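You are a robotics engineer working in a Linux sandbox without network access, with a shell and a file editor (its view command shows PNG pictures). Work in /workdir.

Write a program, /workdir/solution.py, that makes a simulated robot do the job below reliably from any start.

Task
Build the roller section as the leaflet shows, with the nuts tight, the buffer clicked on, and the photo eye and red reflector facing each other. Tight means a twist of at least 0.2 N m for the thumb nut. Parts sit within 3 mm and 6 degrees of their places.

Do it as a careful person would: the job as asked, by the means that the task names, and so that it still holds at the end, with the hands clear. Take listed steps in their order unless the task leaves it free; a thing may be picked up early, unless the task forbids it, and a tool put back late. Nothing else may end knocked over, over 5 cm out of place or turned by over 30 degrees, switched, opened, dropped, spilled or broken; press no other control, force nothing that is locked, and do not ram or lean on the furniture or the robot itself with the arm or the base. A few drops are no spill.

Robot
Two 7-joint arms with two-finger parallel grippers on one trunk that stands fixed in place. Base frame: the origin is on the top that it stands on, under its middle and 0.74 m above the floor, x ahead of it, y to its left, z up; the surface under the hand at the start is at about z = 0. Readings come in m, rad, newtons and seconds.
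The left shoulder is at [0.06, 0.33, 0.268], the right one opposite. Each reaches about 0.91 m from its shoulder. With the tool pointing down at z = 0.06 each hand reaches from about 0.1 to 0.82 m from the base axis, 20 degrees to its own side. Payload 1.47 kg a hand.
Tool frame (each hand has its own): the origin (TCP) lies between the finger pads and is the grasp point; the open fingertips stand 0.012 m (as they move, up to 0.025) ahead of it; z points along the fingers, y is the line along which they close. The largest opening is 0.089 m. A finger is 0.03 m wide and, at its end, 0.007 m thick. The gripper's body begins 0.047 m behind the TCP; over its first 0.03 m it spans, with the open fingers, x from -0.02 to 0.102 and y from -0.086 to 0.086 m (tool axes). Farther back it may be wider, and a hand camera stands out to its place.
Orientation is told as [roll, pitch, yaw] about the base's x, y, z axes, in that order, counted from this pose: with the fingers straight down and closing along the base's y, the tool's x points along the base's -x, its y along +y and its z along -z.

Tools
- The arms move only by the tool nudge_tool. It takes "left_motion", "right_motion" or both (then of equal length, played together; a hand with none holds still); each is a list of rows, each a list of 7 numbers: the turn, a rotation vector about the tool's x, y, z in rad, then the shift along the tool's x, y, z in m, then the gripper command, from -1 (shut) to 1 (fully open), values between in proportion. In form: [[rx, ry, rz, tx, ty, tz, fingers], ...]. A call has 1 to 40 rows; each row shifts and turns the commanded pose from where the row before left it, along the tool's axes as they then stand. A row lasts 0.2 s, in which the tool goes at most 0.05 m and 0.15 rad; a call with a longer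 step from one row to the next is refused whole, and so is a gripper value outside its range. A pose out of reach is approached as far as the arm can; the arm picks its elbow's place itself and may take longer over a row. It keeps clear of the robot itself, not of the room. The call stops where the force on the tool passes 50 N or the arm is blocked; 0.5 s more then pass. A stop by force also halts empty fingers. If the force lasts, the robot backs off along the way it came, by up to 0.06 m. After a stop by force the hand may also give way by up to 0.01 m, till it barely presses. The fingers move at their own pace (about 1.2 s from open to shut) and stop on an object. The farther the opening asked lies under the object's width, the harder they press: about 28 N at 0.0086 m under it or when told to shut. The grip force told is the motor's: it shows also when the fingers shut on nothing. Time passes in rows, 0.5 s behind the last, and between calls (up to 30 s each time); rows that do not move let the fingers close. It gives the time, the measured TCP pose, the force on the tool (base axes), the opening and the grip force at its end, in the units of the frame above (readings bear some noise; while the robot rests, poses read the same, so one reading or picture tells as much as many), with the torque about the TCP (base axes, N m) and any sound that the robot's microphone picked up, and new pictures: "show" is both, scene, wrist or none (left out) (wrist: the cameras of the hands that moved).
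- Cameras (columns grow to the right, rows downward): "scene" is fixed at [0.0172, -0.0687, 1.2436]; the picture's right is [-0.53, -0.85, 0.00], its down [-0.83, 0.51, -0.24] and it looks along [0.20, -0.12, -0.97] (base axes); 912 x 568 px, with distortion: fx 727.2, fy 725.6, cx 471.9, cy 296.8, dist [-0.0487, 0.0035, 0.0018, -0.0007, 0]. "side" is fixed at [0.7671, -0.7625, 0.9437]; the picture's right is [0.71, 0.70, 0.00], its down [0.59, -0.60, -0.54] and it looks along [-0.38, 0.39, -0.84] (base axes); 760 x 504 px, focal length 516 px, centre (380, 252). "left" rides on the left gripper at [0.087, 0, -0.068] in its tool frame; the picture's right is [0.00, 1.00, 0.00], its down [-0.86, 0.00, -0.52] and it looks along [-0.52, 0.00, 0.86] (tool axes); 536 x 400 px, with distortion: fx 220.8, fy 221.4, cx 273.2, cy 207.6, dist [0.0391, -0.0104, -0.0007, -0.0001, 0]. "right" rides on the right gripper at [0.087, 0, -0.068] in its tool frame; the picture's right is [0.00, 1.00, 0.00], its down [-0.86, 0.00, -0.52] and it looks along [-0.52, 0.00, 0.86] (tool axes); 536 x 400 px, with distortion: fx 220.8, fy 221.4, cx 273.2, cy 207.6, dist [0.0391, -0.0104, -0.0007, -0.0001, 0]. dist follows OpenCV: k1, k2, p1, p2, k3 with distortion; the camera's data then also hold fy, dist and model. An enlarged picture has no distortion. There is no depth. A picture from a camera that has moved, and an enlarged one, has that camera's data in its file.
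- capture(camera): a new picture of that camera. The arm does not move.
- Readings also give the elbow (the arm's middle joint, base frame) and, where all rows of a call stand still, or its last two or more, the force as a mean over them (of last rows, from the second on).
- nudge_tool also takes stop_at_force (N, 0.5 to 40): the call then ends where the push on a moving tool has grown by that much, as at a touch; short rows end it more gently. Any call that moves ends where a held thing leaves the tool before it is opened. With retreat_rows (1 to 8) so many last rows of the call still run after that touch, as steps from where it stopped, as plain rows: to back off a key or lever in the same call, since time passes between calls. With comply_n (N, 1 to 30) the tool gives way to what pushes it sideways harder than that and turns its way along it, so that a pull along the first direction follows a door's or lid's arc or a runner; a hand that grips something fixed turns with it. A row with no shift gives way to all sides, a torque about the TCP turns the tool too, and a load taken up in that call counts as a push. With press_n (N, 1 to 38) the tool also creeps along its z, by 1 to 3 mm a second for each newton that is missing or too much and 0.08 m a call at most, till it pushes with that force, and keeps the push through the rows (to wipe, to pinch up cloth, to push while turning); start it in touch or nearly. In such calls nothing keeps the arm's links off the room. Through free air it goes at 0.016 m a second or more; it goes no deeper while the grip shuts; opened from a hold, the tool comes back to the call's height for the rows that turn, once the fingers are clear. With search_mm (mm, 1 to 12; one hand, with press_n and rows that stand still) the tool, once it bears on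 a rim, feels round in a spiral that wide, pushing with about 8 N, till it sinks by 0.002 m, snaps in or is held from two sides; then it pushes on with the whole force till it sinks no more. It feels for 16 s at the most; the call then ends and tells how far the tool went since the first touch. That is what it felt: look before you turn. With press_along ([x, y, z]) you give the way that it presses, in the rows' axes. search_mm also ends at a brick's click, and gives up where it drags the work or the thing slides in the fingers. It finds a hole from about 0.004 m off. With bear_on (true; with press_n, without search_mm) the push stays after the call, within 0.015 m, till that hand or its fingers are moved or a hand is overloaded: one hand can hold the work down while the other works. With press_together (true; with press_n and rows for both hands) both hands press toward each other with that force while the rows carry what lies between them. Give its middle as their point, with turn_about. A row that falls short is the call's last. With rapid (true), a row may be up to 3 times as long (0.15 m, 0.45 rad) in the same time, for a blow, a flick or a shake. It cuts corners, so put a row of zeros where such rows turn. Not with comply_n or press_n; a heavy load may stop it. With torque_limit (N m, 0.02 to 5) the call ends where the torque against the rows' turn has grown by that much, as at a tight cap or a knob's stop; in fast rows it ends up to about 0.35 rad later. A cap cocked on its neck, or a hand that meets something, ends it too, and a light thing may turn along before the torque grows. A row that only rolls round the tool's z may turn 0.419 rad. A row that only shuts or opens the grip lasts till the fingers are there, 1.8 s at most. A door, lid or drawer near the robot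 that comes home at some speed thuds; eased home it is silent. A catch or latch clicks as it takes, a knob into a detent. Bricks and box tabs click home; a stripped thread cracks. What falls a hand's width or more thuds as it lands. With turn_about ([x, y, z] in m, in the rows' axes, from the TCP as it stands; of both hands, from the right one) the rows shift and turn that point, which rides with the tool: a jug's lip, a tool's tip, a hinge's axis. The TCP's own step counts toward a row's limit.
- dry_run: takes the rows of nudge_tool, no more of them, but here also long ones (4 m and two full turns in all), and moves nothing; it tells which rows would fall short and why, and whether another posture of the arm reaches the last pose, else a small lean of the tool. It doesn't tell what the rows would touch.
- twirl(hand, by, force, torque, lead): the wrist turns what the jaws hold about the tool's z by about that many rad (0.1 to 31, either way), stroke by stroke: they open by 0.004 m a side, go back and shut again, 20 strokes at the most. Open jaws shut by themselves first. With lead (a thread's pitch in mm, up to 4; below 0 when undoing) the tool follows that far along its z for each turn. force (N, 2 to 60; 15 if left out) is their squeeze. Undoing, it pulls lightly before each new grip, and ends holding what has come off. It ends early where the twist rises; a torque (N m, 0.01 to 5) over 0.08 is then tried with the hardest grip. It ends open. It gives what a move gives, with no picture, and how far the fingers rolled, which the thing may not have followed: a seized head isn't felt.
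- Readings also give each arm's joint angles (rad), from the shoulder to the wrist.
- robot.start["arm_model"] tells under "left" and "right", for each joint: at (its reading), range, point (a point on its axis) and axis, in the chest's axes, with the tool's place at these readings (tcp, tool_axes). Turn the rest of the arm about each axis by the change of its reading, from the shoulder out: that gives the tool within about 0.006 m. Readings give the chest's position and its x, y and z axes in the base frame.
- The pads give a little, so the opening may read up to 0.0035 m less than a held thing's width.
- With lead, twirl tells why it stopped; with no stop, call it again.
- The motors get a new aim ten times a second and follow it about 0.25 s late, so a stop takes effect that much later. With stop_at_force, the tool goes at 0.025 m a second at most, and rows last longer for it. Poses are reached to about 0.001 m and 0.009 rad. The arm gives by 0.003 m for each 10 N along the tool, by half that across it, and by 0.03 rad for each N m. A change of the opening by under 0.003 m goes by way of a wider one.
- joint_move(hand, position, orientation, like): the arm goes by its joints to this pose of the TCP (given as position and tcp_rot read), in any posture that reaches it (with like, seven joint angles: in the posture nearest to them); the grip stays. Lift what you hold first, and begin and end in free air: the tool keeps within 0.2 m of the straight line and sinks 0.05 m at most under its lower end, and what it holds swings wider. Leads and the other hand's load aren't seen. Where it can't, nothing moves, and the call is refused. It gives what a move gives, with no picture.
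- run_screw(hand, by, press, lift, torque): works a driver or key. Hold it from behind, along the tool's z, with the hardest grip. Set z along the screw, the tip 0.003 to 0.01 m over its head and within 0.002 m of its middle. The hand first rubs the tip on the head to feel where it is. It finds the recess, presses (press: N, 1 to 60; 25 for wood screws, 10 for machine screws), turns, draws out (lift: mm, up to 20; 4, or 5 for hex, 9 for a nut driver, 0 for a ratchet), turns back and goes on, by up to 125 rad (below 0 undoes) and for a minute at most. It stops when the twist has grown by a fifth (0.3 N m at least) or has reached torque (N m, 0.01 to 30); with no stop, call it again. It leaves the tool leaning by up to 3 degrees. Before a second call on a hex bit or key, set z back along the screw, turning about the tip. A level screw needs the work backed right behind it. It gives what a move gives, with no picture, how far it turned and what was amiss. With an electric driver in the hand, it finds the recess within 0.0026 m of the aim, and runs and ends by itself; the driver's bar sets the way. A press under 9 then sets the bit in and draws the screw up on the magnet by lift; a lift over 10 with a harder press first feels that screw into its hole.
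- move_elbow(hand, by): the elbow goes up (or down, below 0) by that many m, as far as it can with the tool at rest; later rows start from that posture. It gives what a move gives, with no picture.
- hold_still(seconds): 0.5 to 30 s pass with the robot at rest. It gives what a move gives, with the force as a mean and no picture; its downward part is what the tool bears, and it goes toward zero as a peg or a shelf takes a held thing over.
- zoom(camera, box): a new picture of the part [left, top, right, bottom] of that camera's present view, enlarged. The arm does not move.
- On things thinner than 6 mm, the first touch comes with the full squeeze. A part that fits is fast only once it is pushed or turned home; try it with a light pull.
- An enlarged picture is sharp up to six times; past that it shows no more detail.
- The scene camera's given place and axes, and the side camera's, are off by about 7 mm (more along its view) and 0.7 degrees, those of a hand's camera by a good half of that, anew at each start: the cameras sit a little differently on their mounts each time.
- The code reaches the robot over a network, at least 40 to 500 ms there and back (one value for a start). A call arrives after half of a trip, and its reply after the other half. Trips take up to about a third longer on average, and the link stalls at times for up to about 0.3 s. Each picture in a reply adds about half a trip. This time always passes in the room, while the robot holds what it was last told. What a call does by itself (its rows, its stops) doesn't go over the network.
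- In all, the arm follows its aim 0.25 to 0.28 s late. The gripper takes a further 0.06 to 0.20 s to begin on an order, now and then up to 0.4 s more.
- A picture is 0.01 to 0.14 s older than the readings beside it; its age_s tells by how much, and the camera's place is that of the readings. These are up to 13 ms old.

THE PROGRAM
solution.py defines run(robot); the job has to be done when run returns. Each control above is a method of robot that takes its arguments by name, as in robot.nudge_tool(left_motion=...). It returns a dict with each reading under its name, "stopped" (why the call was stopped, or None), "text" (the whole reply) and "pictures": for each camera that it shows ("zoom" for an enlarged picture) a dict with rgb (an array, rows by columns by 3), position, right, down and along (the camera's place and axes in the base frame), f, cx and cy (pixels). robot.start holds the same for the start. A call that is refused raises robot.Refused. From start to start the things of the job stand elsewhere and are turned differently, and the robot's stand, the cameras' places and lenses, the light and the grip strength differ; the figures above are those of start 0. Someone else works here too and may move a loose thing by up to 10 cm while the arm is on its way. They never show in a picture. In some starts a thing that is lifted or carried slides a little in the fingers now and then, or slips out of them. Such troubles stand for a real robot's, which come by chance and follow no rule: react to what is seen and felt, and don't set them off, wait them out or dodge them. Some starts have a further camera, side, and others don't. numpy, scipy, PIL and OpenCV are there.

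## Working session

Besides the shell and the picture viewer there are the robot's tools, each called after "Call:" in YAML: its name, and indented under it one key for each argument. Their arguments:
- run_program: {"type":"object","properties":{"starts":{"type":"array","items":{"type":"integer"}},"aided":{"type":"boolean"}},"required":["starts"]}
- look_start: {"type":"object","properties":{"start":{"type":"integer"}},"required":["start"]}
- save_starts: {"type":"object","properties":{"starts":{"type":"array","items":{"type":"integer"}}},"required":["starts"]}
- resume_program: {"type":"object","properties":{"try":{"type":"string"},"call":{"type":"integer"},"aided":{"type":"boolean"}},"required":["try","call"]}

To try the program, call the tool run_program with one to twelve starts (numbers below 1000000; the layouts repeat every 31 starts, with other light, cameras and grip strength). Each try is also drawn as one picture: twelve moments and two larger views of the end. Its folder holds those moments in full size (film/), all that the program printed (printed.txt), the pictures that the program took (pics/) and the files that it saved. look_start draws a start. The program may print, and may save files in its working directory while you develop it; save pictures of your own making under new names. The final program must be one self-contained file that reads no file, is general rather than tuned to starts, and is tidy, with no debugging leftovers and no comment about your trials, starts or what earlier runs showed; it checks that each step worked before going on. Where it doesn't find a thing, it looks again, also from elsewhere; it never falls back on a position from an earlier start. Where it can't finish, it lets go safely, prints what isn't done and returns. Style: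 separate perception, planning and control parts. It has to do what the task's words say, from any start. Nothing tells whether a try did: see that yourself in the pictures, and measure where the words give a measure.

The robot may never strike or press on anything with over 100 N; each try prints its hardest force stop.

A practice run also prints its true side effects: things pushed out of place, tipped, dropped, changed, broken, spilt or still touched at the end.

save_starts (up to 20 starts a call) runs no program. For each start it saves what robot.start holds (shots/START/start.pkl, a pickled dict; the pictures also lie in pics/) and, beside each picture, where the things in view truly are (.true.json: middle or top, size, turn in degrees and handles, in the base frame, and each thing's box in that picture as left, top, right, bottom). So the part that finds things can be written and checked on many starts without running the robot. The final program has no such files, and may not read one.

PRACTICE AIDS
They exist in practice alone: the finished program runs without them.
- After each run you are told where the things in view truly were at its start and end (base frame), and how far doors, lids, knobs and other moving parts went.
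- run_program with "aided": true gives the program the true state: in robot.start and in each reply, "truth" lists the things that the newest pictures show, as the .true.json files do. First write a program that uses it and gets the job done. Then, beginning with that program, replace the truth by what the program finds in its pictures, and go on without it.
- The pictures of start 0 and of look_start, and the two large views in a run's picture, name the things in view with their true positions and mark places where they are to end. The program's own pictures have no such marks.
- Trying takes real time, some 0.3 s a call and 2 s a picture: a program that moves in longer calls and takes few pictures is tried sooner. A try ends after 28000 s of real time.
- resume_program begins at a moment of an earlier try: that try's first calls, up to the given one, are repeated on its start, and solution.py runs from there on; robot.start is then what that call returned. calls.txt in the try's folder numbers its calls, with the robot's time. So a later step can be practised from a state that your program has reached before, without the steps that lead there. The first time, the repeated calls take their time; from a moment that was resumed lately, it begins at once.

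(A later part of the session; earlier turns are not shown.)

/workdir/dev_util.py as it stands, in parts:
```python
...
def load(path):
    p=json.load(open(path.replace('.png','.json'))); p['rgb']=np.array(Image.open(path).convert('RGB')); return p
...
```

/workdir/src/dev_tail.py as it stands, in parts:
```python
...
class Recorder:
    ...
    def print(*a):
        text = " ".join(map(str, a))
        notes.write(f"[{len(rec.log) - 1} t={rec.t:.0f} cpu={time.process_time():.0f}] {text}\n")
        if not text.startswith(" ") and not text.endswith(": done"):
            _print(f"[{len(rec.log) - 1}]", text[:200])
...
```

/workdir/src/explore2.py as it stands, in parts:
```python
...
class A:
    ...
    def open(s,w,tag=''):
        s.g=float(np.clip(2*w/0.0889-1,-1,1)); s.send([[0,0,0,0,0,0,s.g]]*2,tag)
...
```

```bash
cd /workdir && ./tr 015_start5 124 213 q | cut -c1-260
```

```text
124 dry_r r 19r d[-203.7 -926.8 324.8] g26  right hand would fall short: row 9, 10, 11, 12, 13, 14 (row 9: joint 1 at its end (1 is at the shoul
125 dry_r r 20r d[-228.6 -904.9 324.8] g26  right hand would fall short: row 9, 10, 11, 12, 13, 14, 15 (row 9: joint 1 at its end (1 is at the s
126 dry_r r 20r d[-239.0 -903.5 324.7] g26  right hand would fall short: row 9, 10, 11, 12, 13, 14, 15 (row 9: joint 1 at its end (1 is at the s
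127 dry_r r 19r d[-229.1 -923.4 284.8] g26  right hand would fall short: row 10, 11, 12, 13 (row 10: joint 1 at its end (1 is at the shoulder); 
128 dry_r r 20r d[-215.1 -919.7 283.3] g26  right hand would fall short: row 9, 10, 11, 12, 13, 14 (row 9: joint 1 at its end (1 is at the shoul
129 dry_r r 19r d[-304.1 -900.0 230.2] g26  every row is in reach
130 nudge r 39r d[156.5 -1478.8 291.4] g39  -> t319 [214.3 221.2 170.8] [0.002 0.526 -1.558] F[0.0 0.7 -0.5] T[0.00 0.00 0.00] o39.8 q[3.06 -1.11 -1.56 2.11 -1.43 0.87 0.52]
131 zoom r 
132 nudge r 4r d[14.9 -11.5 85.6] g39  -> t320 [214.6 221.4 171.1] [0.002 0.525 -1.560] F[0.4 0.2 0.2] T[0.02 -0.03 0.02] o39.8 q[3.06 -1.11 -1.56 2.11 -1.43 0.87 0.52]
    # steel roller in slot 3: the right arm did not get where it should (it fell short)
133 nudge r 3r d[0.0 0.0 0.0] g39  -> t321 [214.6 221.4 171.1] [0.002 0.525 -1.560] F[0.3 0.5 0.4] T[0.02 -0.01 0.01] o39.8 q[3.06 -1.11 -1.56 2.11 -1.43 0.87 0.52]
134 dry_r r 9r d[-116.5 316.4 136.4] g39  right hand would fall short: row 1, 2, 3, 4, 5, 6 (row 1: joint 1 at its end (1 is at the shoulder);
135 dry_r r 9r d[-124.7 297.6 130.7] g39  right hand would fall short: row 1, 2, 3, 4, 5, 6 (row 1: joint 1 at its end (1 is at the shoulder);
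136 dry_r r 9r d[-94.1 311.4 136.0] g39  right hand would fall short: row 1, 2, 3, 4, 5, 6 (row 1: joint 1 at its end (1 is at the shoulder);
137 dry_r r 9r d[-102.5 292.4 130.2] g39  right hand would fall short: row 1, 2, 3, 4, 5, 6 (row 1: joint 1 at its end (1 is at the shoulder);
138 dry_r r 12r d[-292.3 656.1 158.4] g39  right hand would fall short: row 1, 2, 3, 4, 5, 6, 7 (row 1: joint 1 at its end (1 is at the shoulde
139 dry_r r 11r d[-310.1 629.8 152.7] g39  right hand would fall short: row 1, 2, 3, 4, 5, 6 (row 1: joint 1 at its end (1 is at the shoulder);
140 dry_r r 12r d[-263.7 655.5 158.0] g39  right hand would fall short: row 1, 2, 3, 4, 5, 6, 7 (row 1: joint 1 at its end (1 is at the shoulde
141 dry_r r 12r d[-273.5 633.7 152.2] g39  right hand would fall short: row 1, 2, 3, 4, 5, 6, 7 (row 1: joint 1 at its end (1 is at the shoulde
142 dry_r r 10r d[-311.6 625.2 66.4] g39  right hand would fall short: row 1, 2, 3, 4 (row 1: joint 1 at its end (1 is at the shoulder); short
143 dry_r r 11r d[-294.0 650.8 71.0] g39  right hand would fall short: row 1, 2, 3, 4, 5 (row 1: joint 1 at its end (1 is at the shoulder); sh
144 dry_r r 10r d[-286.5 578.7 -10.6] g39  right hand would fall short: row 1, 2, 3 (row 1: joint 1 at its end (1 is at the shoulder); short by
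145 dry_r r 10r d[-310.7 579.5 -23.5] g39  right hand would fall short: row 2, 3 (row 2: joint 1 at its end (1 is at the shoulder); short by 0.
146 dry_r r 10r d[-299.1 598.1 -25.0] g39  right hand would fall short: row 1, 2, 3 (row 1: joint 1 at its end (1 is at the shoulder); short by
147 nudge r 39r d[-271.4 1441.3 -323.3] g39  -> t346 [99.6 -827.8 363.3] [0.002 0.005 1.660] F[-0.4 0.1 0.5] T[0.01 0.01 0.00] o39.8 q[0.59 -0.99 -1.19 1.48 -0.98 1.94 0.64]
148 dry_r l 19r d[215.8 406.1 162.5] g37  every row is in reach
149 nudge l 26r d[47.2 761.1 89.9] g39  -> t352 [251.9 230.8 171.6] [0.004 -0.525 1.602] F[-0.7 0.6 -0.3] T[-0.02 -0.04 0.03] o38.9 q[1.71 -0.72 -0.78 2.64 -0.65 1.63 -0.19]
150 zoom l 
151 nudge l 4r d[-7.4 4.3 82.1] g39  -> t354 [243.8 277.2 105.6] [0.000 -0.523 1.597] F[0.4 -0.9 0.5] T[0.00 -0.02 -0.02] o38.9 q[1.60 -0.80 -0.90 2.86 -0.84 1.50 -0.18]
152 nudge l 3r d[-0.1 -2.3 1.7] g39  -> t355 [247.2 277.5 103.7] [0.000 -0.523 1.595] F[0.0 -0.1 -0.4] T[0.04 -0.04 0.00] o38.9 q[1.60 -0.78 -0.92 2.85 -0.85 1.49 -0.18]
153 nudge l 3r d[-0.8 1.1 -0.1] g39  -> t356 [247.0 278.6 104.6] [0.000 -0.523 1.595] F[0.3 0.7 0.2] T[0.00 0.02 -0.01] o38.9 q[1.59 -0.79 -0.91 2.85 -0.85 1.50 -0.18]
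154 nudge l 7r d[30.2 -0.0 52.3] g39 stop_at_force=6 -> t360 [247.6 278.2 44.9] [0.000 -0.523 1.595] F[1.4 0.6 1.9] T[0.04 0.06 0.02] o38.9 q[1.71 -0.56 -1.15 2.89 -0.96 1.21 -0.13]
155 nudge l 2r d[0.0 0.0 0.0] g0  -> t361 [247.2 278.3 44.8] [0.000 -0.523 1.595] F[-1.1 -0.1 1.0] T[-0.04 0.03 -0.02] o31.7 q[1.71 -0.56 -1.15 2.90 -0.96 1.21 -0.13]
156 zoom l 
157 nudge l 6r d[-19.0 -1.1 -133.6] g0  -> t364 [248.3 226.9 168.6] [0.000 -0.523 1.595] F[-0.7 0.2 -0.2] T[-0.02 0.03 0.00] o0.1 q[1.74 -0.72 -0.79 2.65 -0.65 1.63 -0.17] STOP stopped in row 6 (left hand): the held thing left the tool; the commanded pose is n
    # steel roller in slot 3: the left arm did not get where it should (stopped in row 6 (left hand): the held thing left the tool; the commanded pose is now the measured one)
158 nudge l 3r d[-0.7 0.0 -1.2] g0  -> t365 [247.7 227.2 170.0] [0.000 -0.523 1.595] F[0.2 0.2 -0.2] T[0.05 -0.01 0.00] o0.1 q[1.73 -0.72 -0.79 2.65 -0.65 1.63 -0.17]
159 nudge l 12r d[-5.5 -45.4 -188.0] g0  -> t368 [297.2 200.0 360.7] [-0.002 0.000 2.637] F[0.5 0.5 0.0] T[0.02 0.00 -0.02] o0.1 q[1.42 -0.87 -0.52 2.23 -0.39 1.71 0.50]
160 zoom l 
161 nudge l 24r d[193.6 -774.4 1.4] g0  -> t378 [100.4 830.1 357.0] [0.002 0.002 -1.655] F[-0.1 -0.4 0.0] T[-0.02 0.02 -0.01] o0.1 q[0.56 -0.92 -1.25 1.50 -0.92 1.87 0.61]
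162 dry_r r 17r d[-7.3 -1266.0 304.4] g39  right hand would fall short: row 9, 10, 11, 12, 13, 14 (row 9: joint 1 at its end (1 is at the shoul
163 dry_r r 17r d[-11.3 -1262.2 304.4] g39  right hand would fall short: row 9, 10, 11, 12, 13, 14 (row 9: joint 1 at its end (1 is at the shoul
164 dry_r r 17r d[3.1 -1268.8 304.5] g39  right hand would fall short: row 8, 9, 10, 11, 12, 13, 14 (row 8: joint 1 at its end (1 is at the sh
165 dry_r r 17r d[-48.6 -1252.8 304.4] g39  right hand would fall short: row 8, 9, 10, 11, 12, 13, 14 (row 8: joint 1 at its end (1 is at the sh
166 dry_r r 17r d[-59.2 -1249.6 304.3] g39  right hand would fall short: row 9, 10, 11, 12, 13, 14 (row 9: joint 1 at its end (1 is at the shoul
167 dry_r r 20r d[-182.1 -926.0 326.4] g39  right hand would fall short: row 9, 10, 11, 12, 13, 14, 15 (row 9: joint 1 at its end (1 is at the s
168 dry_r r 19r d[-195.8 -929.7 326.4] g39  right hand would fall short: row 9, 10, 11, 12, 13, 14 (row 9: joint 1 at its end (1 is at the shoul
169 dry_r r 20r d[-170.3 -926.0 326.5] g39  right hand would fall short: row 8, 9, 10, 11, 12, 13, 14, 15 (row 8: joint 1 at its end (1 is at th
170 dry_r r 20r d[-217.9 -908.6 326.4] g39  right hand would fall short: row 8, 9, 10, 11, 12, 13, 14, 15 (row 8: joint 1 at its end (1 is at th
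171 dry_r r 20r d[-230.0 -908.1 326.3] g39  right hand would fall short: row 9, 10, 11, 12, 13, 14, 15 (row 9: joint 1 at its end (1 is at the s
172 dry_r r 19r d[-221.4 -926.4 286.0] g39  right hand would fall short: row 10, 11, 12, 13 (row 10: joint 1 at its end (1 is at the shoulder); 
173 dry_r r 20r d[-207.3 -922.8 284.5] g39  right hand would fall short: row 9, 10, 11, 12, 13, 14 (row 9: joint 1 at its end (1 is at the shoul
174 dry_r r 19r d[-245.3 -921.8 241.6] g39  right hand would fall short: row 10, 11, 12 (row 10: joint 1 at its end (1 is at the shoulder); shor
175 nudge r 4r d[0.6 -3.7 2.7] g39  -> t392 [103.6 -828.2 359.6] [0.002 0.005 1.660] F[0.8 -0.2 0.0] T[-0.01 0.02 0.00] o39.8 q[0.60 -0.99 -1.19 1.49 -0.98 1.93 0.65]
176 dry_r l 19r d[209.1 413.5 159.0] g0  every row is in reach
177 nudge l 26r d[44.6 744.3 88.6] g39  -> t398 [248.8 236.3 172.8] [-0.005 -0.522 1.597] F[0.7 0.0 0.7] T[0.00 -0.01 0.02] o38.9 q[1.79 -0.83 -0.84 2.66 -0.70 1.71 -0.13]
178 zoom l 
179 nudge l 4r d[-16.0 1.3 80.3] g39  -> t400 [247.4 289.8 111.1] [0.003 -0.520 1.593] F[0.0 0.1 0.3] T[0.02 -0.01 -0.01] o38.9 q[1.63 -0.93 -0.96 2.85 -0.91 1.63 -0.16]
180 nudge l 7r d[29.9 -0.1 51.9] g39 stop_at_force=6 -> t404 [246.6 291.6 50.0] [0.003 -0.520 1.593] F[0.1 0.2 0.9] T[0.00 0.00 -0.01] o38.9 q[1.72 -0.76 -1.22 2.91 -1.07 1.38 -0.09]
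181 nudge l 2r d[0.0 0.0 0.0] g0  -> t405 [246.5 291.5 50.0] [0.005 -0.520 1.593] F[0.0 0.1 -0.6] T[-0.01 -0.01 -0.02] o31.3 q[1.72 -0.76 -1.22 2.91 -1.07 1.38 -0.09]
182 zoom l 
183 nudge l 6r d[-14.6 -0.1 -130.1] g0  -> t408 [247.9 237.0 169.2] [0.003 -0.520 1.593] F[0.8 0.5 -2.2] T[0.03 -0.01 0.01] o31.3 q[1.79 -0.83 -0.85 2.66 -0.70 1.70 -0.13]
184 nudge l 24r d[269.0 -294.5 -101.1] g0  -> t413 [593.9 494.1 172.7] [0.002 -0.517 -1.963] F[-0.3 0.0 -1.2] T[-0.05 0.00 -0.05] o31.3 q[2.11 -0.91 -2.15 1.25 -0.29 1.60 1.05]
185 zoom l 
186 nudge l 5r d[-7.4 0.1 94.9] g0  -> t415 [572.0 446.0 92.9] [0.002 -0.517 -1.963] F[0.5 1.4 -1.8] T[-0.02 -0.01 -0.01] o31.3 q[2.04 -0.89 -2.16 1.59 -0.30 1.31 1.09]
187 nudge l 3r d[-1.2 2.0 -0.6] g0  -> t417 [574.1 444.4 94.1] [0.002 -0.517 -1.963] F[1.1 -1.1 -2.1] T[-0.01 0.02 -0.05] o31.3 q[2.05 -0.89 -2.16 1.59 -0.30 1.31 1.09]
188 nudge l 7r d[26.3 -0.0 46.1] g0 stop_at_force=4 -> t420 [575.5 444.1 43.8] [0.000 -0.518 -1.963] F[-0.6 0.3 0.0] T[0.01 0.01 -0.04] o31.3 q[2.07 -0.98 -2.20 1.59 -0.35 1.24 1.08] STOP stopped in row 7 (left hand): the force on the tool changed by as much a
189 nudge l 2r d[0.0 0.0 0.0] g42  -> t421 [575.4 444.1 43.8] [0.000 -0.518 -1.963] F[-0.8 0.3 0.7] T[0.02 0.02 0.00] o42.0 q[2.07 -0.98 -2.20 1.59 -0.35 1.24 1.08]
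190 nudge l 6r d[-18.3 -1.8 -134.9] g42  -> t423 [591.5 491.7 169.7] [0.004 -0.524 -1.963] F[-0.1 -0.5 -0.2] T[0.01 -0.01 -0.03] o42.0 q[2.09 -0.92 -2.13 1.27 -0.30 1.59 1.06]
191 zoom l 
192 dry_r l 10r d[-493.5 235.2 127.0] g42  every row is in reach
193 nudge l 6r d[-31.6 3.7 10.4] g56  -> t428 [582.7 459.0 169.8] [-0.005 -0.006 -1.960] F[0.1 0.5 -0.4] T[-0.01 0.02 0.02] o56.0 q[2.00 -0.51 -2.09 1.83 -0.49 1.11 1.27]
194 zoom l 
195 nudge l 4r d[1.2 -0.7 75.2] g56  -> t430 [582.9 460.6 94.8] [0.004 -0.002 -1.960] F[0.4 -0.3 0.0] T[-0.01 0.01 0.00] o56.0 q[2.05 -0.62 -2.18 1.90 -0.62 0.95 1.35]
196 nudge l 7r d[0.1 -0.1 60.2] g56 stop_at_force=6 -> t434 [582.4 461.4 35.0] [0.004 -0.002 -1.960] F[0.4 0.5 -1.6] T[0.03 0.02 -0.01] o56.0 q[2.13 -0.72 -2.29 1.92 -0.72 0.84 1.40]
197 nudge l 2r d[0.0 0.0 0.0] g0  -> t435 [582.4 461.5 35.1] [0.004 -0.002 -1.960] F[-0.3 -0.1 0.1] T[0.02 0.02 -0.03] o31.6 q[2.13 -0.72 -2.29 1.92 -0.72 0.84 1.40]
198 zoom l 
199 nudge l 6r d[-2.3 0.8 -134.9] g0  -> t438 [581.4 458.8 171.1] [-0.003 0.004 -1.958] F[0.5 0.4 -1.4] T[-0.02 0.02 -0.01] o31.6 q[2.00 -0.49 -2.09 1.84 -0.48 1.10 1.27]
200 nudge l 15r d[-443.5 267.2 -0.2] g0  -> t440 [558.8 202.8 166.6] [-0.002 -0.005 -2.487] F[-1.8 -3.8 0.0] T[0.41 -0.18 -0.05] o0.1 q[2.32 -0.52 -1.91 1.93 -0.55 1.10 1.29] STOP stopped in row 9 (left hand): the held thing left the tool; the commanded pose i
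    # steel roller in slot 3: the left arm did not get where it should (stopped in row 9 (left hand): the held thing left the tool; the commanded pose is now the measured one)
201 nudge l 3r d[-0.0 -0.0 -3.4] g0  -> t442 [561.4 208.6 171.2] [-0.005 0.002 -2.475] F[-0.1 0.0 0.2] T[-0.01 0.02 0.03] o0.1 q[2.31 -0.51 -1.91 1.92 -0.55 1.10 1.29]
202 nudge l 10r d[-0.0 -0.5 -188.8] g0  -> t444 [560.0 207.3 360.1] [-0.007 0.004 2.904] F[0.1 -0.5 -0.3] T[0.00 0.01 0.01] o0.1 q[2.27 -0.54 -1.61 1.47 -0.54 1.63 0.38]
203 zoom l 
204 dry_r l 11r d[-303.9 44.3 304.2] g0  every row is in reach
205 nudge l 12r d[82.7 -107.3 190.6] g56  -> t451 [607.9 340.0 170.0] [0.000 -0.002 -2.164] F[-0.2 -0.3 0.6] T[-0.02 0.02 0.01] o56.1 q[2.20 -0.59 -2.02 1.78 -0.58 1.15 1.34]
206 zoom l 
207 nudge l 4r d[-0.7 0.1 75.4] g56  -> t453 [610.7 340.0 93.5] [0.000 -0.002 -2.166] F[0.9 -0.2 0.3] T[0.00 -0.02 -0.02] o56.1 q[2.29 -0.69 -2.15 1.84 -0.68 1.00 1.40]
208 nudge l 3r d[-2.3 -2.2 -1.1] g56  -> t454 [606.9 339.1 94.7] [0.000 0.000 -2.174] F[-0.4 0.5 -0.6] T[0.01 0.05 0.03] o56.1 q[2.27 -0.68 -2.14 1.86 -0.68 0.99 1.40]
209 nudge l 7r d[0.0 -0.0 60.1] g56 stop_at_force=6 -> t457 [605.5 338.4 35.9] [0.000 -0.002 -2.174] F[0.5 0.2 0.1] T[0.03 -0.01 -0.01] o56.1 q[2.33 -0.78 -2.23 1.88 -0.79 0.89 1.46]
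210 nudge l 2r d[0.0 0.0 0.0] g0  -> t459 [605.5 338.5 36.0] [0.000 0.000 -2.174] F[0.6 0.0 0.0] T[-0.02 0.03 -0.03] o32.0 q[2.33 -0.78 -2.23 1.88 -0.79 0.89 1.46]
211 zoom l 
212 nudge l 6r d[2.3 0.8 -134.0] g0  -> t462 [607.0 339.2 170.7] [0.004 0.002 -2.166] F[-0.4 1.0 -1.0] T[-0.04 0.01 -0.03] o32.0 q[2.20 -0.57 -2.03 1.79 -0.56 1.13 1.33]
213 nudge l 12r d[-360.8 189.3 0.7] g0  -> t465 [416.6 -10.1 170.2] [0.002 -0.004 -3.042] F[0.2 0.1 -1.3] T[0.04 0.01 0.02] o32.0 q[2.67 -0.55 -1.74 2.01 -0.61 1.11 1.30]
```

```bash
cd /workdir && ./tr 015_start5 357 425 q | cut -c1-250
```

```text
357 dry_r r 8r d[303.2 80.4 157.9] g26  every row is in reach
358 nudge r 8r d[102.7 -200.8 80.2] g51  -> t729 [147.9 67.8 170.7] [-0.002 0.000 -1.745] F[0.0 -0.1 0.6] T[-0.02 0.03 0.00] o51.4 q[2.77 -0.59 -1.30 2.32 -0.65 1.09 0.46]
359 zoom r 
360 nudge r 4r d[-0.5 1.4 82.4] g51  -> t731 [149.5 66.8 87.4] [-0.002 0.000 -1.745] F[-0.3 1.0 -0.4] T[0.01 0.01 -0.03] o51.4 q[2.99 -0.54 -1.64 2.41 -0.75 0.85 0.50]
361 nudge r 7r d[0.0 0.1 59.1] g51 stop_at_force=6 -> t734 [149.5 67.3 27.9] [-0.002 0.000 -1.745] F[-0.5 -0.8 -1.1] T[-0.01 0.03 -0.02] o51.4 q[3.06 -1.23 -1.66 2.36 -1.38 1.27 0.84]
362 nudge r 2r d[0.0 0.0 0.0] g0  -> t736 [149.4 67.2 27.7] [-0.002 0.000 -1.745] F[-1.0 -0.1 0.0] T[0.00 -0.03 -0.01] o25.3 q[3.06 -1.23 -1.66 2.36 -1.38 1.27 0.84]
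363 zoom r 
364 nudge r 6r d[0.7 -0.9 -142.3] g0  -> t739 [147.9 68.4 172.1] [0.000 -0.002 -1.747] F[0.1 0.1 -1.2] T[0.00 0.00 0.00] o25.3 q[2.99 -1.13 -1.28 2.26 -1.06 1.50 0.76]
365 nudge r 11r d[215.2 260.7 1.9] g0  -> t743 [478.4 120.1 171.6] [0.000 0.000 -2.518] F[0.1 -0.2 -0.7] T[-0.02 -0.01 0.02] o25.3 q[1.45 0.73 -0.90 1.44 0.58 1.25 -0.13]
366 zoom r 
367 zoom r 
368 nudge r 4r d[-5.9 -1.0 60.9] g0  -> t745 [471.6 117.5 108.2] [0.000 0.000 -2.518] F[-0.9 0.9 -0.5] T[-0.02 0.02 -0.01] o25.3 q[1.47 0.79 -0.87 1.55 0.65 1.11 -0.17]
369 nudge r 3r d[1.1 0.8 -2.5] g0  -> t746 [472.6 116.4 110.9] [0.000 0.000 -2.518] F[0.4 0.3 -0.3] T[0.01 -0.01 0.03] o25.3 q[1.47 0.78 -0.87 1.55 0.64 1.12 -0.17]
370 nudge r 3r d[0.9 -0.7 0.2] g0  -> t748 [472.6 117.3 109.4] [0.000 0.000 -2.518] F[0.8 -0.2 -0.4] T[-0.01 -0.01 0.00] o25.3 q[1.47 0.79 -0.87 1.55 0.64 1.11 -0.17]
371 nudge r 3r d[0.0 -0.0 19.7] g0 stop_at_force=8 -> t749 [473.5 118.7 97.2] [-0.002 0.005 -2.519] F[1.0 1.0 -1.6] T[0.04 -0.02 -0.02] o25.3 q[1.46 0.80 -0.85 1.55 0.65 1.08 -0.17] STOP stopped in row 3 (right hand): the force on the tool changed by
372 nudge r 2r d[0.0 0.0 0.0] g0 press_n=8 search_mm=3 -> t766 [471.5 118.7 96.1] [-0.002 0.016 -2.538] F[-3.1 -5.3 10.4] T[-0.02 -0.09 -0.05] o25.0 q[1.45 0.77 -0.81 1.58 0.62 1.04 -0.13]
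373 twirl r by=31 force=15 torque=0.3 lead=1.0 -> t830 [472.2 119.6 94.3] [-0.010 -0.004 0.620] F[-0.6 -1.1 -0.2] T[0.03 -0.02 0.02] o38.1 q[1.35 0.73 -0.68 1.57 0.50 1.03 3.06]
374 nudge r 2r d[0.0 0.0 0.0] g37  -> t831 [472.2 119.6 94.3] [-0.009 -0.004 0.620] F[-0.1 -0.2 -0.2] T[0.03 -0.03 -0.03] o38.1 q[1.35 0.73 -0.68 1.57 0.50 1.03 3.06]
375 nudge r 27r d[-1.7 0.4 -75.7] g37  -> t833 [472.6 120.4 169.9] [-0.007 -0.009 0.296] F[0.4 0.3 0.1] T[0.02 -0.01 -0.03] o38.1 q[1.65 1.42 -1.79 1.40 1.45 1.80 3.06]
    # thumb nut 1: the right arm did not get where it should (it fell short)
376 nudge r 3r d[-0.0 -0.0 -0.1] g37  -> t834 [472.7 119.5 169.5] [-0.005 -0.007 0.297] F[0.4 0.2 -0.8] T[0.02 0.03 0.01] o38.1 q[1.65 1.41 -1.79 1.41 1.44 1.80 3.05]
377 nudge r 27r d[503.9 -141.6 -186.5] g37  -> t840 [345.5 -739.1 362.8] [0.000 0.000 2.178] F[0.2 -0.3 -0.5] T[-0.01 -0.03 -0.04] o38.1 q[0.21 0.69 -1.74 1.51 0.69 1.72 -0.49]
378 zoom r 
379 nudge r 12r d[-18.4 -436.1 2.8] g37  -> t844 [558.7 -371.6 358.7] [0.006 -0.002 3.053] F[0.3 0.5 0.1] T[0.03 0.01 -0.04] o38.1 q[1.06 0.79 -1.80 1.51 0.78 1.78 -0.54]
380 zoom r 
381 nudge r 12r d[-20.5 -433.9 -2.6] g37  -> t847 [412.4 19.6 361.9] [0.002 0.002 -2.361] F[-0.2 0.0 -0.1] T[-0.07 -0.01 -0.02] o38.1 q[1.90 0.89 -1.89 1.50 0.88 1.85 -0.60]
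382 zoom r 
383 nudge r 9r d[-229.7 -129.4 1.5] g37  -> t850 [173.6 -82.0 359.5] [-0.005 0.002 -2.005] F[0.0 -0.3 0.7] T[0.00 0.00 -0.01] o38.1 q[2.75 1.23 -2.49 2.17 0.69 2.01 -0.94]
384 zoom r 
385 nudge r 12r d[-19.6 308.9 -1.3] g37  -> t853 [332.5 -329.5 359.3] [0.005 -0.003 3.141] F[0.1 -0.8 0.0] T[0.00 0.00 0.02] o38.1 q[2.05 0.95 -2.55 2.21 0.48 1.76 -0.62]
386 zoom r 
387 nudge r 12r d[-22.3 330.9 0.2] g37  -> t857 [150.4 -586.5 358.8] [0.002 -0.002 1.920] F[0.6 -0.7 -0.3] T[-0.01 -0.02 -0.01] o38.1 q[1.36 0.75 -2.80 2.25 0.23 1.61 -0.29]
388 zoom r 
389 nudge r 8r d[225.3 103.2 -1.3] g37  -> t859 [103.5 -827.1 359.2] [-0.002 -0.002 1.660] F[0.3 1.1 -0.6] T[0.01 -0.05 -0.03] o38.1 q[1.06 -0.10 -2.50 1.57 -0.06 1.50 0.04]
390 nudge l 8r d[-10.7 262.8 0.9] g37  -> t862 [345.0 740.4 360.3] [-0.002 -0.003 -2.177] F[-1.5 0.0 -0.8] T[-0.02 0.00 0.04] o36.6 q[1.43 -0.12 -2.33 1.56 -0.09 1.50 0.07]
391 zoom l 
392 nudge l 12r d[-18.9 437.6 -0.1] g37  -> t865 [558.7 371.7 360.0] [0.000 0.004 -3.056] F[0.5 -0.7 1.3] T[-0.01 0.00 -0.02] o36.6 q[2.00 -0.19 -1.96 1.56 -0.18 1.50 0.13]
393 zoom l 
394 nudge l 12r d[-19.9 434.0 -0.0] g37  -> t868 [412.9 -23.7 358.2] [0.000 -0.001 2.353] F[1.0 -0.3 1.2] T[-0.01 0.01 0.00] o36.6 q[2.74 -0.31 -1.73 1.56 -0.31 1.53 0.23]
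395 zoom l 
396 nudge l 10r d[-232.3 129.1 -1.7] g37  -> t871 [172.8 88.3 363.5] [0.000 0.004 2.002] F[0.1 -0.3 -1.2] T[0.01 0.00 0.00] o36.6 q[2.01 -0.87 -0.50 2.23 -0.38 1.71 0.48]
397 zoom l 
398 nudge l 12r d[-14.8 -303.9 3.5] g37  -> t875 [331.7 329.0 358.5] [-0.004 -0.002 -3.140] F[-0.1 0.1 0.7] T[-0.02 -0.02 -0.02] o36.6 q[1.38 -1.12 -0.65 2.19 -0.61 1.91 0.83]
399 zoom l 
400 nudge l 12r d[-21.1 -331.0 -0.8] g37  -> t878 [152.4 582.2 360.7] [0.000 -0.004 -1.922] F[-0.9 -0.3 0.2] T[0.00 0.01 0.01] o36.6 q[0.60 -1.42 -0.60 2.13 -0.78 2.23 1.18]
401 zoom l 
402 dry_r l 12r d[60.3 404.4 268.6] g37  every row is in reach
403 nudge l 18r d[-42.1 594.3 190.7] g51  -> t894 [230.5 101.0 170.6] [-0.004 0.003 2.274] F[-0.3 -0.1 -0.2] T[-0.02 0.03 0.00] o52.2 q[2.05 -1.08 -0.97 2.67 -0.84 1.38 0.80]
404 zoom l 
405 nudge l 4r d[-2.8 2.6 82.3] g51  -> t896 [226.5 102.8 86.5] [-0.002 -0.002 2.276] F[0.5 -0.1 0.4] T[0.01 -0.01 -0.01] o52.2 q[2.09 -1.00 -1.24 2.79 -1.06 1.15 0.86]
406 nudge l 3r d[1.3 0.5 -1.8] g51  -> t897 [226.7 101.9 88.7] [-0.002 0.000 2.276] F[-0.3 0.6 0.2] T[0.01 -0.02 0.00] o52.2 q[2.09 -1.00 -1.23 2.79 -1.06 1.15 0.86]
407 nudge l 7r d[0.0 0.1 60.4] g51 stop_at_force=6 -> t900 [225.2 102.1 27.7] [-0.002 0.000 2.276] F[-0.2 -0.9 -0.1] T[-0.02 -0.02 0.03] o52.2 q[2.23 -0.90 -1.52 2.80 -1.27 0.96 0.94]
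408 nudge l 2r d[0.0 0.0 0.0] g0  -> t902 [225.2 102.1 27.7] [-0.002 0.000 2.276] F[1.0 -0.1 -0.7] T[-0.01 -0.01 -0.01] o26.9 q[2.23 -0.90 -1.52 2.80 -1.27 0.96 0.94]
409 zoom l 
410 nudge l 6r d[3.4 -2.2 -142.3] g0  -> t905 [230.9 98.4 169.7] [0.002 -0.002 2.267] F[0.9 1.2 -0.4] T[-0.01 -0.02 -0.01] o26.9 q[2.06 -1.07 -0.98 2.67 -0.83 1.37 0.79]
411 nudge l 9r d[180.6 -168.5 -0.6] g0  -> t907 [472.2 117.5 170.4] [0.000 0.000 2.719] F[0.6 0.4 -0.3] T[-0.01 0.02 -0.03] o26.9 q[2.24 -0.88 -1.48 2.09 -0.92 1.32 0.71]
412 zoom l 
413 zoom l 
    # the plate was not recognised
414 nudge l 4r d[-0.9 -0.2 59.7] g0  -> t909 [472.0 118.9 110.7] [0.000 -0.002 2.717] F[0.7 -0.2 -1.3] T[-0.02 -0.02 -0.04] o26.9 q[2.29 -0.93 -1.61 2.15 -1.03 1.21 0.76]
415 nudge l 3r d[-0.2 1.0 0.0] g0  -> t911 [472.3 117.8 110.7] [0.000 -0.002 2.719] F[0.4 0.0 -1.3] T[0.01 0.00 0.01] o26.9 q[2.29 -0.93 -1.61 2.15 -1.03 1.21 0.76]
416 nudge l 3r d[-0.9 0.1 0.0] g0  -> t912 [470.9 117.7 111.7] [0.000 -0.002 2.718] F[0.0 1.2 -0.6] T[0.03 0.00 -0.02] o26.9 q[2.29 -0.93 -1.61 2.15 -1.03 1.21 0.76]
417 nudge l 4r d[0.0 0.0 22.0] g0 stop_at_force=8 -> t913 [471.0 118.0 110.1] [0.000 -0.002 2.719] F[-0.6 -0.5 -0.1] T[0.00 0.00 0.00] o26.9 q[2.29 -0.93 -1.61 2.15 -1.02 1.21 0.76] STOP stopped in row 2 (left hand): the force on the tool changed by 
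418 nudge l 2r d[0.0 0.0 0.0] g0 press_n=8 search_mm=3 -> t930 [467.5 117.7 109.2] [0.005 0.010 2.703] F[2.4 -4.5 7.6] T[-0.08 0.01 0.04] o26.9 q[2.27 -0.89 -1.62 2.18 -1.00 1.16 0.74]
419 nudge l 3r d[-0.2 -0.1 19.5] g0 stop_at_force=8 -> t932 [467.1 118.7 108.2] [0.002 0.011 2.707] F[0.2 0.0 0.6] T[0.00 0.00 0.03] o26.9 q[2.27 -0.88 -1.62 2.18 -1.00 1.15 0.74] STOP stopped in row 2 (left hand): the force on the tool changed by as
420 nudge l 2r d[0.0 0.0 0.0] g0 press_n=8 search_mm=3 -> t949 [467.4 117.1 108.0] [0.000 0.009 2.728] F[3.3 2.0 6.4] T[0.13 -0.16 -0.02] o26.9 q[2.29 -0.84 -1.64 2.18 -0.97 1.12 0.74]
421 nudge l 3r d[-0.2 0.0 18.3] g0 stop_at_force=8 -> t950 [467.1 117.6 107.9] [-0.005 0.005 2.726] F[-0.5 1.4 1.4] T[0.07 -0.03 0.05] o26.9 q[2.29 -0.84 -1.65 2.18 -0.97 1.13 0.74] STOP stopped in row 1 (left hand): the force on the tool changed by 
422 nudge l 2r d[0.0 0.0 0.0] g0 press_n=8 search_mm=3 -> t967 [464.4 117.6 108.0] [0.000 0.014 2.681] F[-3.0 -4.9 7.3] T[-0.01 -0.03 0.01] o26.9 q[2.27 -0.81 -1.65 2.20 -0.95 1.10 0.69]
423 nudge l 5r d[8.5 -3.6 -61.9] g0  -> t969 [474.8 122.0 166.4] [0.002 -0.007 2.733] F[0.2 0.0 -1.0] T[-0.01 0.03 0.02] o26.9 q[2.23 -0.76 -1.53 2.10 -0.82 1.23 0.65]
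424 zoom l 
425 zoom l 
    # the plate was not recognised
```

```bash
cd /workdir && ./tr 015_start9 296 313 | cut -c1-250;  ./tr 015_start9 409 427 q | cut -c1-250; python3 -c "
import pickle
s=pickle.load(open('shots/0/start.pkl','rb'))
for h in ('left','right'):
    m=s['arm_model'][h]; print(m)
"
```

```text
296 dry_r l 15r d[-205.3 653.7 266.9] g37  every row is in reach
297 nudge l 29r d[-302.8 962.8 189.0] g51  -> t684 [192.0 90.3 171.4] [0.002 -0.002 2.145] F[0.2 -0.2 0.0] T[-0.01 0.03 -0.02] o51.6
298 zoom l 
299 nudge l 4r d[-1.6 1.6 83.1] g51  -> t686 [190.0 91.2 88.2] [0.001 0.004 2.145] F[-1.1 -0.7 -0.3] T[-0.04 0.04 -0.02] o51.6
300 nudge l 7r d[-0.1 -0.0 59.9] g51 stop_at_force=6 -> t690 [190.2 90.4 27.8] [0.001 0.004 2.145] F[-0.9 -0.2 -0.4] T[0.00 -0.02 -0.01] o51.6
301 nudge l 2r d[0.0 0.0 0.0] g0  -> t692 [190.1 90.6 27.8] [0.001 0.004 2.145] F[0.0 -0.6 0.1] T[0.00 0.02 0.02] o25.4
302 zoom l 
303 nudge l 6r d[1.0 -0.6 -142.2] g0  -> t695 [191.4 90.3 171.3] [-0.004 0.002 2.136] F[0.4 0.0 -1.0] T[0.01 0.01 0.03] o25.4
304 nudge l 11r d[194.7 -265.6 2.0] g0  -> t698 [508.4 136.4 170.0] [0.000 0.000 2.586] F[-1.0 -1.1 -1.6] T[0.02 0.01 0.01] o25.4
305 zoom l 
306 zoom l 
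    # the plate was not recognised
307 nudge l 4r d[0.1 -0.6 59.2] g0  -> t701 [508.1 136.7 110.1] [0.000 0.000 2.586] F[0.2 1.2 -0.9] T[-0.02 0.01 0.01] o25.4
308 nudge l 3r d[0.6 -0.5 -0.7] g0  -> t702 [509.2 136.9 111.0] [0.000 0.000 2.586] F[0.5 0.1 -0.4] T[-0.02 0.02 -0.02] o25.4
309 nudge l 4r d[-0.0 0.0 21.2] g0 stop_at_force=8 -> t704 [508.8 137.2 100.5] [0.000 -0.002 2.586] F[-0.8 -0.9 -0.7] T[-0.02 0.00 -0.02] o25.4 STOP stopped in row 3 (left hand): the force on the tool changed by as much as was asked; the commanded po
310 nudge l 2r d[0.0 0.0 0.0] g0 press_n=8 search_mm=3 -> t719 [505.7 138.8 97.3] [0.009 0.037 2.583] F[0.8 0.5 0.4] T[-0.01 0.01 0.04] o24.8 STOP stopped in row 2 (left hand): it sank and bears again, or is held from two sides; the commanded pose is
311 twirl l by=31 force=15 torque=0.3 lead=1.0 -> t784 [506.5 138.0 92.9] [-0.024 -0.023 -0.043] F[-0.4 0.9 0.2] T[0.01 0.00 -0.01] o37.8
312 nudge l 2r d[0.0 0.0 0.0] g37  -> t785 [506.5 138.0 92.9] [-0.024 -0.023 -0.043] F[-0.2 0.1 0.6] T[0.01 -0.03 0.00] o37.8
313 nudge l 23r d[-1.7 -3.5 -77.0] g37  -> t791 [508.2 137.3 170.4] [-0.004 0.002 2.588] F[0.5 -0.2 -0.2] T[0.01 0.00 0.02] o37.8
409 dry_r l 19r d[38.2 -28.5 81.7] g24  every row is in reach
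410 nudge l 26r d[-310.5 -576.4 -0.5] g48  -> t1212 [257.7 528.1 171.0] [0.002 0.002 2.532] F[0.4 0.5 0.5] T[0.01 -0.03 0.03] o48.3 q[-0.56 -0.63 -0.22 2.75 -0.15 1.01 -1.27]
411 zoom l 
412 nudge l 4r d[1.2 -2.1 82.1] g48  -> t1214 [261.3 529.5 88.8] [0.002 0.002 2.532] F[0.3 -0.4 0.6] T[0.02 0.00 0.00] o48.3 q[-0.55 -0.40 -0.27 2.87 -0.17 0.67 -1.27]
413 nudge l 3r d[-0.9 1.1 -0.1] g48  -> t1215 [259.9 529.6 89.1] [0.002 0.002 2.532] F[-0.2 -0.2 -0.7] T[0.01 -0.02 0.01] o48.3 q[-0.55 -0.41 -0.27 2.87 -0.17 0.67 -1.27]
414 nudge l 7r d[-0.1 -0.1 60.2] g48 stop_at_force=6 -> t1219 [259.0 529.9 28.8] [-0.004 -0.003 2.532] F[0.7 0.2 0.4] T[0.03 -0.01 -0.03] o48.3 q[-0.52 -0.16 -0.30 2.92 -0.14 0.38 -1.30]
415 nudge l 2r d[0.0 0.0 0.0] g0  -> t1220 [259.0 529.9 28.9] [-0.004 -0.003 2.532] F[0.0 0.1 -0.5] T[-0.02 -0.02 0.04] o25.4 q[-0.52 -0.16 -0.30 2.92 -0.14 0.38 -1.30]
416 zoom l 
417 nudge l 6r d[0.3 -0.0 -141.1] g0  -> t1223 [260.1 529.1 170.6] [0.004 0.000 2.524] F[0.4 0.2 -0.5] T[0.01 0.01 -0.02] o25.4 q[-0.56 -0.61 -0.22 2.75 -0.15 1.01 -1.28]
418 nudge l 26r d[323.0 565.5 0.2] g0  -> t1230 [429.3 -187.6 167.9] [0.000 0.002 3.119] F[0.1 0.3 -0.4] T[0.00 0.03 0.03] o24.6 q[0.65 0.67 0.44 1.34 -0.29 1.20 1.09]
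419 zoom l 
420 zoom l 
421 nudge l 4r d[-2.9 0.3 61.0] g0  -> t1233 [425.9 -187.5 106.6] [-0.005 -0.003 3.119] F[-0.6 0.3 -0.9] T[-0.03 0.01 0.00] o24.6 q[0.65 0.72 0.42 1.42 -0.31 1.07 1.11]
422 nudge l 4r d[0.1 0.1 20.7] g0 stop_at_force=8 -> t1235 [426.8 -187.5 89.3] [-0.002 -0.002 3.121] F[2.2 0.4 3.9] T[-0.01 0.07 -0.01] o24.6 q[0.66 0.74 0.41 1.44 -0.32 1.03 1.11]
423 nudge l 8r d[0.0 0.0 0.0] g0 press_n=28 -> t1237 [427.2 -189.1 89.2] [-0.004 0.000 3.117] F[-4.6 9.3 27.4] T[0.47 0.32 -0.10] o24.6 q[0.66 0.75 0.41 1.42 -0.32 1.03 1.11]
424 nudge l 2r d[0.0 0.0 0.0] g34  -> t1239 [427.0 -188.9 89.3] [-0.005 0.000 3.117] F[0.7 0.8 -0.5] T[0.04 0.01 0.03] o34.4 q[0.66 0.75 0.40 1.42 -0.32 1.03 1.11]
425 nudge l 5r d[0.8 -1.2 -80.7] g34  -> t1241 [426.6 -186.3 149.7] [0.000 -0.005 3.117] F[-0.1 0.0 0.0] T[0.01 -0.03 0.04] o34.4 q[0.65 0.67 0.42 1.38 -0.28 1.15 1.08]
    # buffer: the left arm did not get where it should (it fell short)
426 nudge l 3r d[-0.1 0.0 -20.3] g34  -> t1243 [426.5 -185.3 170.3] [0.000 -0.005 3.117] F[0.4 0.2 0.2] T[0.00 0.05 -0.03] o34.4 q[0.65 0.65 0.43 1.35 -0.27 1.20 1.08]
427 nudge l 29r d[351.8 -988.6 -191.8] g34  -> t1249 [344.3 739.0 358.7] [0.005 -0.002 -2.178] F[-0.1 1.1 -0.2] T[-0.01 0.00 0.01] o34.4 q[-0.66 0.08 -0.33 1.57 0.03 1.49 -0.02]
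{'at': [0.55432, 0.21694, 0.20403, 1.57394, -0.04468, 1.35525, -2.37836], 'range': [[-3.05433, 3.05433], [-2.02458, 2.05949], [-3.05433, 3.05433], [-0.05236, 3.15905], [-3.05433, 3.05433], [-1.65806, 3.10669], [-3.05433, 3.05433]], 'point': [[0.06, 0.33, 0.0], [0.06, 0.33, 0.0], [0.1136, 0.2968, 0.2862], [0.1507, 0.2613, 0.2751], [0.4068, 0.0211, 0.2775], [0.4068, 0.0211, 0.2775], [0.4618, -0.0314, 0.1805]], 'axis': [[0.0, 0.0, -1.0], [0.5263, 0.8503, 0.0], [-0.183, 0.1133, -0.9766], [0.6837, 0.7285, -0.0436], [-0.7059, 0.6753, 0.2138], [0.6913, 0.7226, 0.0], [0.0, 0.0001, 1.0]], 'slides': [False, False, False, False, False, False, False], 'tcp': [0.4618, -0.0314, 0.0307], 'tool_axes': [[-1.0, 0.0, 0.0], [0.0, 1.0, -0.0001], [0.0, -0.0001, -1.0]]}
{'at': [-0.8313, -0.72326, 0.34104, 2.24327, 0.22305, 1.59174, 2.57541], 'range': [[-3.05433, 3.05433], [-2.02458, 2.05949], [-3.05433, 3.05433], [-0.05236, 3.15905], [-3.05433, 3.05433], [-1.65806, 3.10669], [-3.05433, 3.05433]], 'point': [[0.06, -0.33, 0.0], [0.06, -0.33, 0.0], [-0.0707, -0.1867, 0.2197], [-0.0327, -0.2023, 0.2524], [0.2641, -0.3708, 0.3351], [0.2641, -0.3708, 0.3351], [0.3282, -0.4116, 0.2381]], 'axis': [[0.0, 0.0, 1.0], [0.7388, 0.674, 0.0], [-0.446, 0.4889, 0.7497], [0.5273, 0.8204, -0.2213], [0.8436, -0.5366, 0.0209], [0.5367, 0.8438, -0.0002], [-0.0002, -0.0001, -1.0]], 'slides': [False, False, False, False, False, False, False], 'tcp': [0.3282, -0.4116, 0.0883], 'tool_axes': [[-1.0, 0.0002, 0.0002], [0.0002, 1.0, -0.0001], [-0.0002, -0.0001, -1.0]]}
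```

```bash
cd /workdir && cat > /tmp/g.py <<'EOF'
import pickle,collections
log=pickle.load(open('runs/015_start9/log.pkl','rb'))
for i in (311,422,423,424,425): print(i,log[i][2]['text'][:900],'\n')
keys=collections.Counter()
for run in ('015_start9','015_start5','015_start1','015_start2'):
    for i,e in enumerate(pickle.load(open(f'runs/{run}/log.pkl','rb'))):
        keys.update(e[2].keys())
        t=e[2].get('text','')
        for w in ('click','thud','sound','heard'):
            if w in t: print(run,i,[l for l in t.split('\n') if w in l][0][:150]); break
print(keys)
print(set(t['name'] for e in log if e[0]=='zoom' for t in e[2].get('truth',[])))
EOF
./py /tmp/g.py; tail -30 runs/015_start9/printed.txt | cut -c1-300 | tail -8
```

```text
311 t: 784.0
left_position: [0.5065, 0.138, 0.0929]
left_tcp_rot: [-0.024, -0.023, -0.043]
left_ft_force: [-0.4, 0.9, 0.2]
left_mean force: [0.27, 0.26, 0.09]
left_torque: [0.01, 0.0, -0.01]
left_opening: 0.0378
left_grasp_force: 0.1
left_joint angles: [-0.003, 0.248, 0.412, 2.185, -0.129, 0.703, -2.693]
left_elbow: [0.178, 0.3062, 0.5391]
right_position: [0.1001, -0.8272, 0.3617]
right_tcp_rot: [0.002, 0.0, 1.656]
right_ft_force: [0.1, 0.2, -0.2]
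right_mean force: [0.04, 0.21, -0.1]
right_torque: [-0.04, -0.03, 0.03]
right_opening: 0.0264
right_grasp_force: 0.1
right_joint angles: [-0.648, 0.124, -0.913, 1.564, 0.098, 1.503, -0.077]
right_elbow: [0.0902, -0.4033, 0.5557]
chest position: [-0.0, 0.0001, 0.2681]
chest axes: [[1.0, 0.0, 0.0], [0.0, 1.0, 0.0], [0.0, 0.0, 1.0]]
fingers rolled: 18.326
strokes: 7 

422 t: 1234.7
left_position: [0.4268, -0.1875, 0.0893]
left_tcp_rot: [-0.002, -0.002, 3.121]
left_ft_force: [2.2, 0.4, 3.9]
left_torque: [-0.01, 0.07, -0.01]
left_opening: 0.0246
left_grasp_force: 28.2
left_joint angles: [0.656, 0.745, 0.408, 1.436, -0.319, 1.028, 1.112]
left_elbow: [0.2321, 0.1708, 0.4518]
right_position: [0.1017, -0.8262, 0.361]
right_tcp_rot: [-0.002, 0.002, 1.651]
right_ft_force: [-0.1, -0.1, 0.3]
right_torque: [0.02, -0.01, 0.01]
right_opening: 0.0382
right_grasp_force: 0.0
right_joint angles: [-0.646, 0.117, -0.909, 1.569, 0.096, 1.499, -0.066]
right_elbow: [0.0862, -0.4017, 0.5566]
left joints allow a turn about the tool's z of: [4.538, -2.443]
chest position: [-0.0, 0.0001, 0.2681]
chest axes: [[1.0, 0.0, 0.0001], [0.0, 1.0, 0.0], [-0.0001, 0.0, 1.0]]
heard: snap 

423 t: 1237.2
left_position: [0.4272, -0.1891, 0.0892]
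left_tcp_rot: [-0.004, 0.0, 3.117]
left_ft_force: [-4.6, 9.3, 27.4]
left_mean force: [-4.18, 8.2, 23.82]
left_torque: [0.47, 0.32, -0.1]
left_opening: 0.0246
left_grasp_force: 27.9
left_joint angles: [0.661, 0.752, 0.405, 1.424, -0.321, 1.035, 1.112]
left_elbow: [0.2326, 0.1694, 0.4508]
right_position: [0.1016, -0.8262, 0.3612]
right_tcp_rot: [-0.003, 0.002, 1.651]
right_ft_force: [0.1, 0.0, 0.2]
right_mean force: [-0.33, 0.09, -0.16]
right_torque: [0.03, -0.01, -0.03]
right_opening: 0.0382
right_grasp_force: 0.1
right_joint angles: [-0.646, 0.117, -0.909, 1.569, 0.096, 1.499, -0.066]
right_elbow: [0.0862, -0.4017, 0.5566]
left joints allow a turn about the tool's z of: [4.538, -2.443]
chest position: [-0.0001, 0.0001, 0.2681]
chest axes: [[1.0, 0.0, 0.0004], [0.0, 1.0, -0.0002], [-0.0004, 0.0002, 1.0]] 

424 t: 1239.2
left_position: [0.427, -0.1889, 0.0893]
left_tcp_rot: [-0.005, 0.0, 3.117]
left_ft_force: [0.7, 0.8, -0.5]
left_mean force: [-0.09, 0.25, 0.25]
left_torque: [0.04, 0.01, 0.03]
left_opening: 0.0344
left_grasp_force: 0.0
left_joint angles: [0.663, 0.752, 0.403, 1.424, -0.319, 1.035, 1.11]
left_elbow: [0.2326, 0.1694, 0.4508]
right_position: [0.1018, -0.8262, 0.361]
right_tcp_rot: [-0.002, 0.002, 1.651]
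right_ft_force: [0.5, 0.4, 0.5]
right_mean force: [-0.08, -0.09, 0.05]
right_torque: [0.04, 0.0, -0.04]
right_opening: 0.0382
right_grasp_force: 0.0
right_joint angles: [-0.646, 0.117, -0.909, 1.569, 0.096, 1.499, -0.066]
right_elbow: [0.0862, -0.4017, 0.5566]
left joints allow a turn about the tool's z of: [4.538, -2.443]
chest position: [-0.0, 0.0001, 0.2681]
chest axes: [[1.0, 0.0, 0.0], [0.0, 1.0, 0.0], [0.0, 0.0, 1.0]] 

425 t: 1241.2
left_position: [0.4266, -0.1863, 0.1497]
left_tcp_rot: [0.0, -0.005, 3.117]
left_ft_force: [-0.1, 0.0, 0.0]
left_mean force: [0.1, -0.27, -0.12]
left_torque: [0.01, -0.03, 0.04]
left_opening: 0.0344
left_grasp_force: 0.0
left_joint angles: [0.653, 0.67, 0.422, 1.379, -0.278, 1.154, 1.084]
left_elbow: [0.2248, 0.1794, 0.4683]
right_position: [0.1018, -0.8262, 0.361]
right_tcp_rot: [-0.002, 0.002, 1.651]
right_ft_force: [1.0, 0.7, 1.0]
right_mean force: [0.03, 0.66, -0.05]
right_torque: [0.0, -0.02, 0.01]
right_opening: 0.0382
right_grasp_force: 0.0
right_joint angles: [-0.646, 0.117, -0.909, 1.569, 0.096, 1.499, -0.066]
right_elbow: [0.0862, -0.4017, 0.5566]
left joints allow a turn about the tool's z of: [4.363, -2.094]
chest position: [-0.0, 0.0001, 0.2681]
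chest axes: [[1.0, 0.0, 0.0], [0.0, 1.0, 0.0], [0.0, 0.0, 1.0]] 

015_start9 422 heard: snap
015_start5 200 heard: thud
Counter({'stopped': 2031, 'text': 2031, 'truth': 2031, 'pictures': 2031, 't': 1301, 'left_position': 1301, 'left_tcp_rot': 1301, 'left_ft_force': 1301, 'left_torque': 1301, 'left_opening': 1301, 'left_grasp_force': 1301, 'left_joint angles': 1301, 'left_elbow': 1301, 'right_position': 1301, 'right_tcp_rot': 1301, 'right_ft_force': 1301, 'right_torque': 1301, 'right_opening': 1301, 'right_grasp_force': 1301, 'right_joint angles': 1301, 'right_elbow': 1301, 'chest position': 1301, 'chest axes': 1301, 'left_mean force': 1111, 'right_mean force': 1111, "left joints allow a turn about the tool's z of": 795, "right joints allow a turn about the tool's z of": 494, '1.83 times; it has an f, cx and cy of its own': 432, 'every row is in reach': 81, 'right hand would fall short': 73, 'stopped in row 2 (left hand)': 35, '1.19 times; it has an f, cx and cy of its own': 33, 'the left tool went since the first touch': 33, 'the right tool went since the first touch': 27, '3.33 times; it has an f, cx and cy of its own': 27, 'stopped in row 2 (right hand)': 22, 'stopped in row 7 (left hand)': 12, 'stopped in row 5 (left hand)': 11, '3.34 times; it has an f, cx and cy of its own': 9, 'fingers rolled': 8, 'strokes': 8, 'stopped in row 4 (right hand)': 7, '1.25 times; it has an f, cx and cy of its own': 6, 'stopped in row 3 (right hand)': 6, '1.24 times; it has an f, cx and cy of its own': 5, 'stopped in row 6 (left hand)': 5, 'stopped in row 3 (left hand)': 5, '1.34 times; it has an f, cx and cy of its own': 5, '1.37 times; it has an f, cx and cy of its own': 5, '1.38 times; it has an f, cx and cy of its own': 5, 'arm_model': 4, 'left hand would fall short': 4, '1.26 times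; it has an f, cx and cy of its own': 4, 'stopped in row 7 (right hand)': 4, '1.57 times; it has an f, cx and cy of its own': 4, 'right hand out of reach, approached as far as the arm can': 4, '1.36 times; it has an f, cx and cy of its own': 4, '1.35 times; it has an f, cx and cy of its own': 4, '1.39 times; it has an f, cx and cy of its own': 4, '1.33 times; it has an f, cx and cy of its own': 3, 'stopped in row 1 (left hand)': 3, '1.40 times; it has an f, cx and cy of its own': 3, '3.32 times; it has an f, cx and cy of its own': 3, 'stopped in row 4 (left hand)': 3, 'stopped in row 5 (right hand)': 2, 'heard': 2, '1.22 times; it has an f, cx and cy of its own': 2, 'left hand out of reach, approached as far as the arm can': 2, '1.23 times; it has an f, cx and cy of its own': 1, 'stopped in row 8 (left hand)': 1, '1.46 times; it has an f, cx and cy of its own': 1, '1.48 times; it has an f, cx and cy of its own': 1, '2.12 times; it has an f, cx and cy of its own': 1, '2.14 times; it has an f, cx and cy of its own': 1, '1.58 times; it has an f, cx and cy of its own': 1, 'stopped in row 9 (left hand)': 1, '1.94 times; it has an f, cx and cy of its own': 1, '1.95 times; it has an f, cx and cy of its own': 1, '1.50 times; it has an f, cx and cy of its own': 1, '1.51 times; it has an f, cx and cy of its own': 1, '1.31 times; it has an f, cx and cy of its own': 1, '1.32 times; it has an f, cx and cy of its own': 1, '2.13 times; it has an f, cx and cy of its own': 1, '2.16 times; it has an f, cx and cy of its own': 1})
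{'red rubber roller', 'slotted side rail', 'reflector', 'guide bar', 'photo eye', 'post sleeve', 'conveyor bed plate', 'steel roller', 'end stop'}
[529] buffer: no buffer was found
[555] buffer: no buffer was found
[581] buffer: no buffer was found
[607] buffer: no buffer was found
[633] buffer: no buffer was found
[659] buffer: no buffer was found
[660] Not finished: buffer could not be built in
[660] end; built 15 t 1753 cpu 244
```

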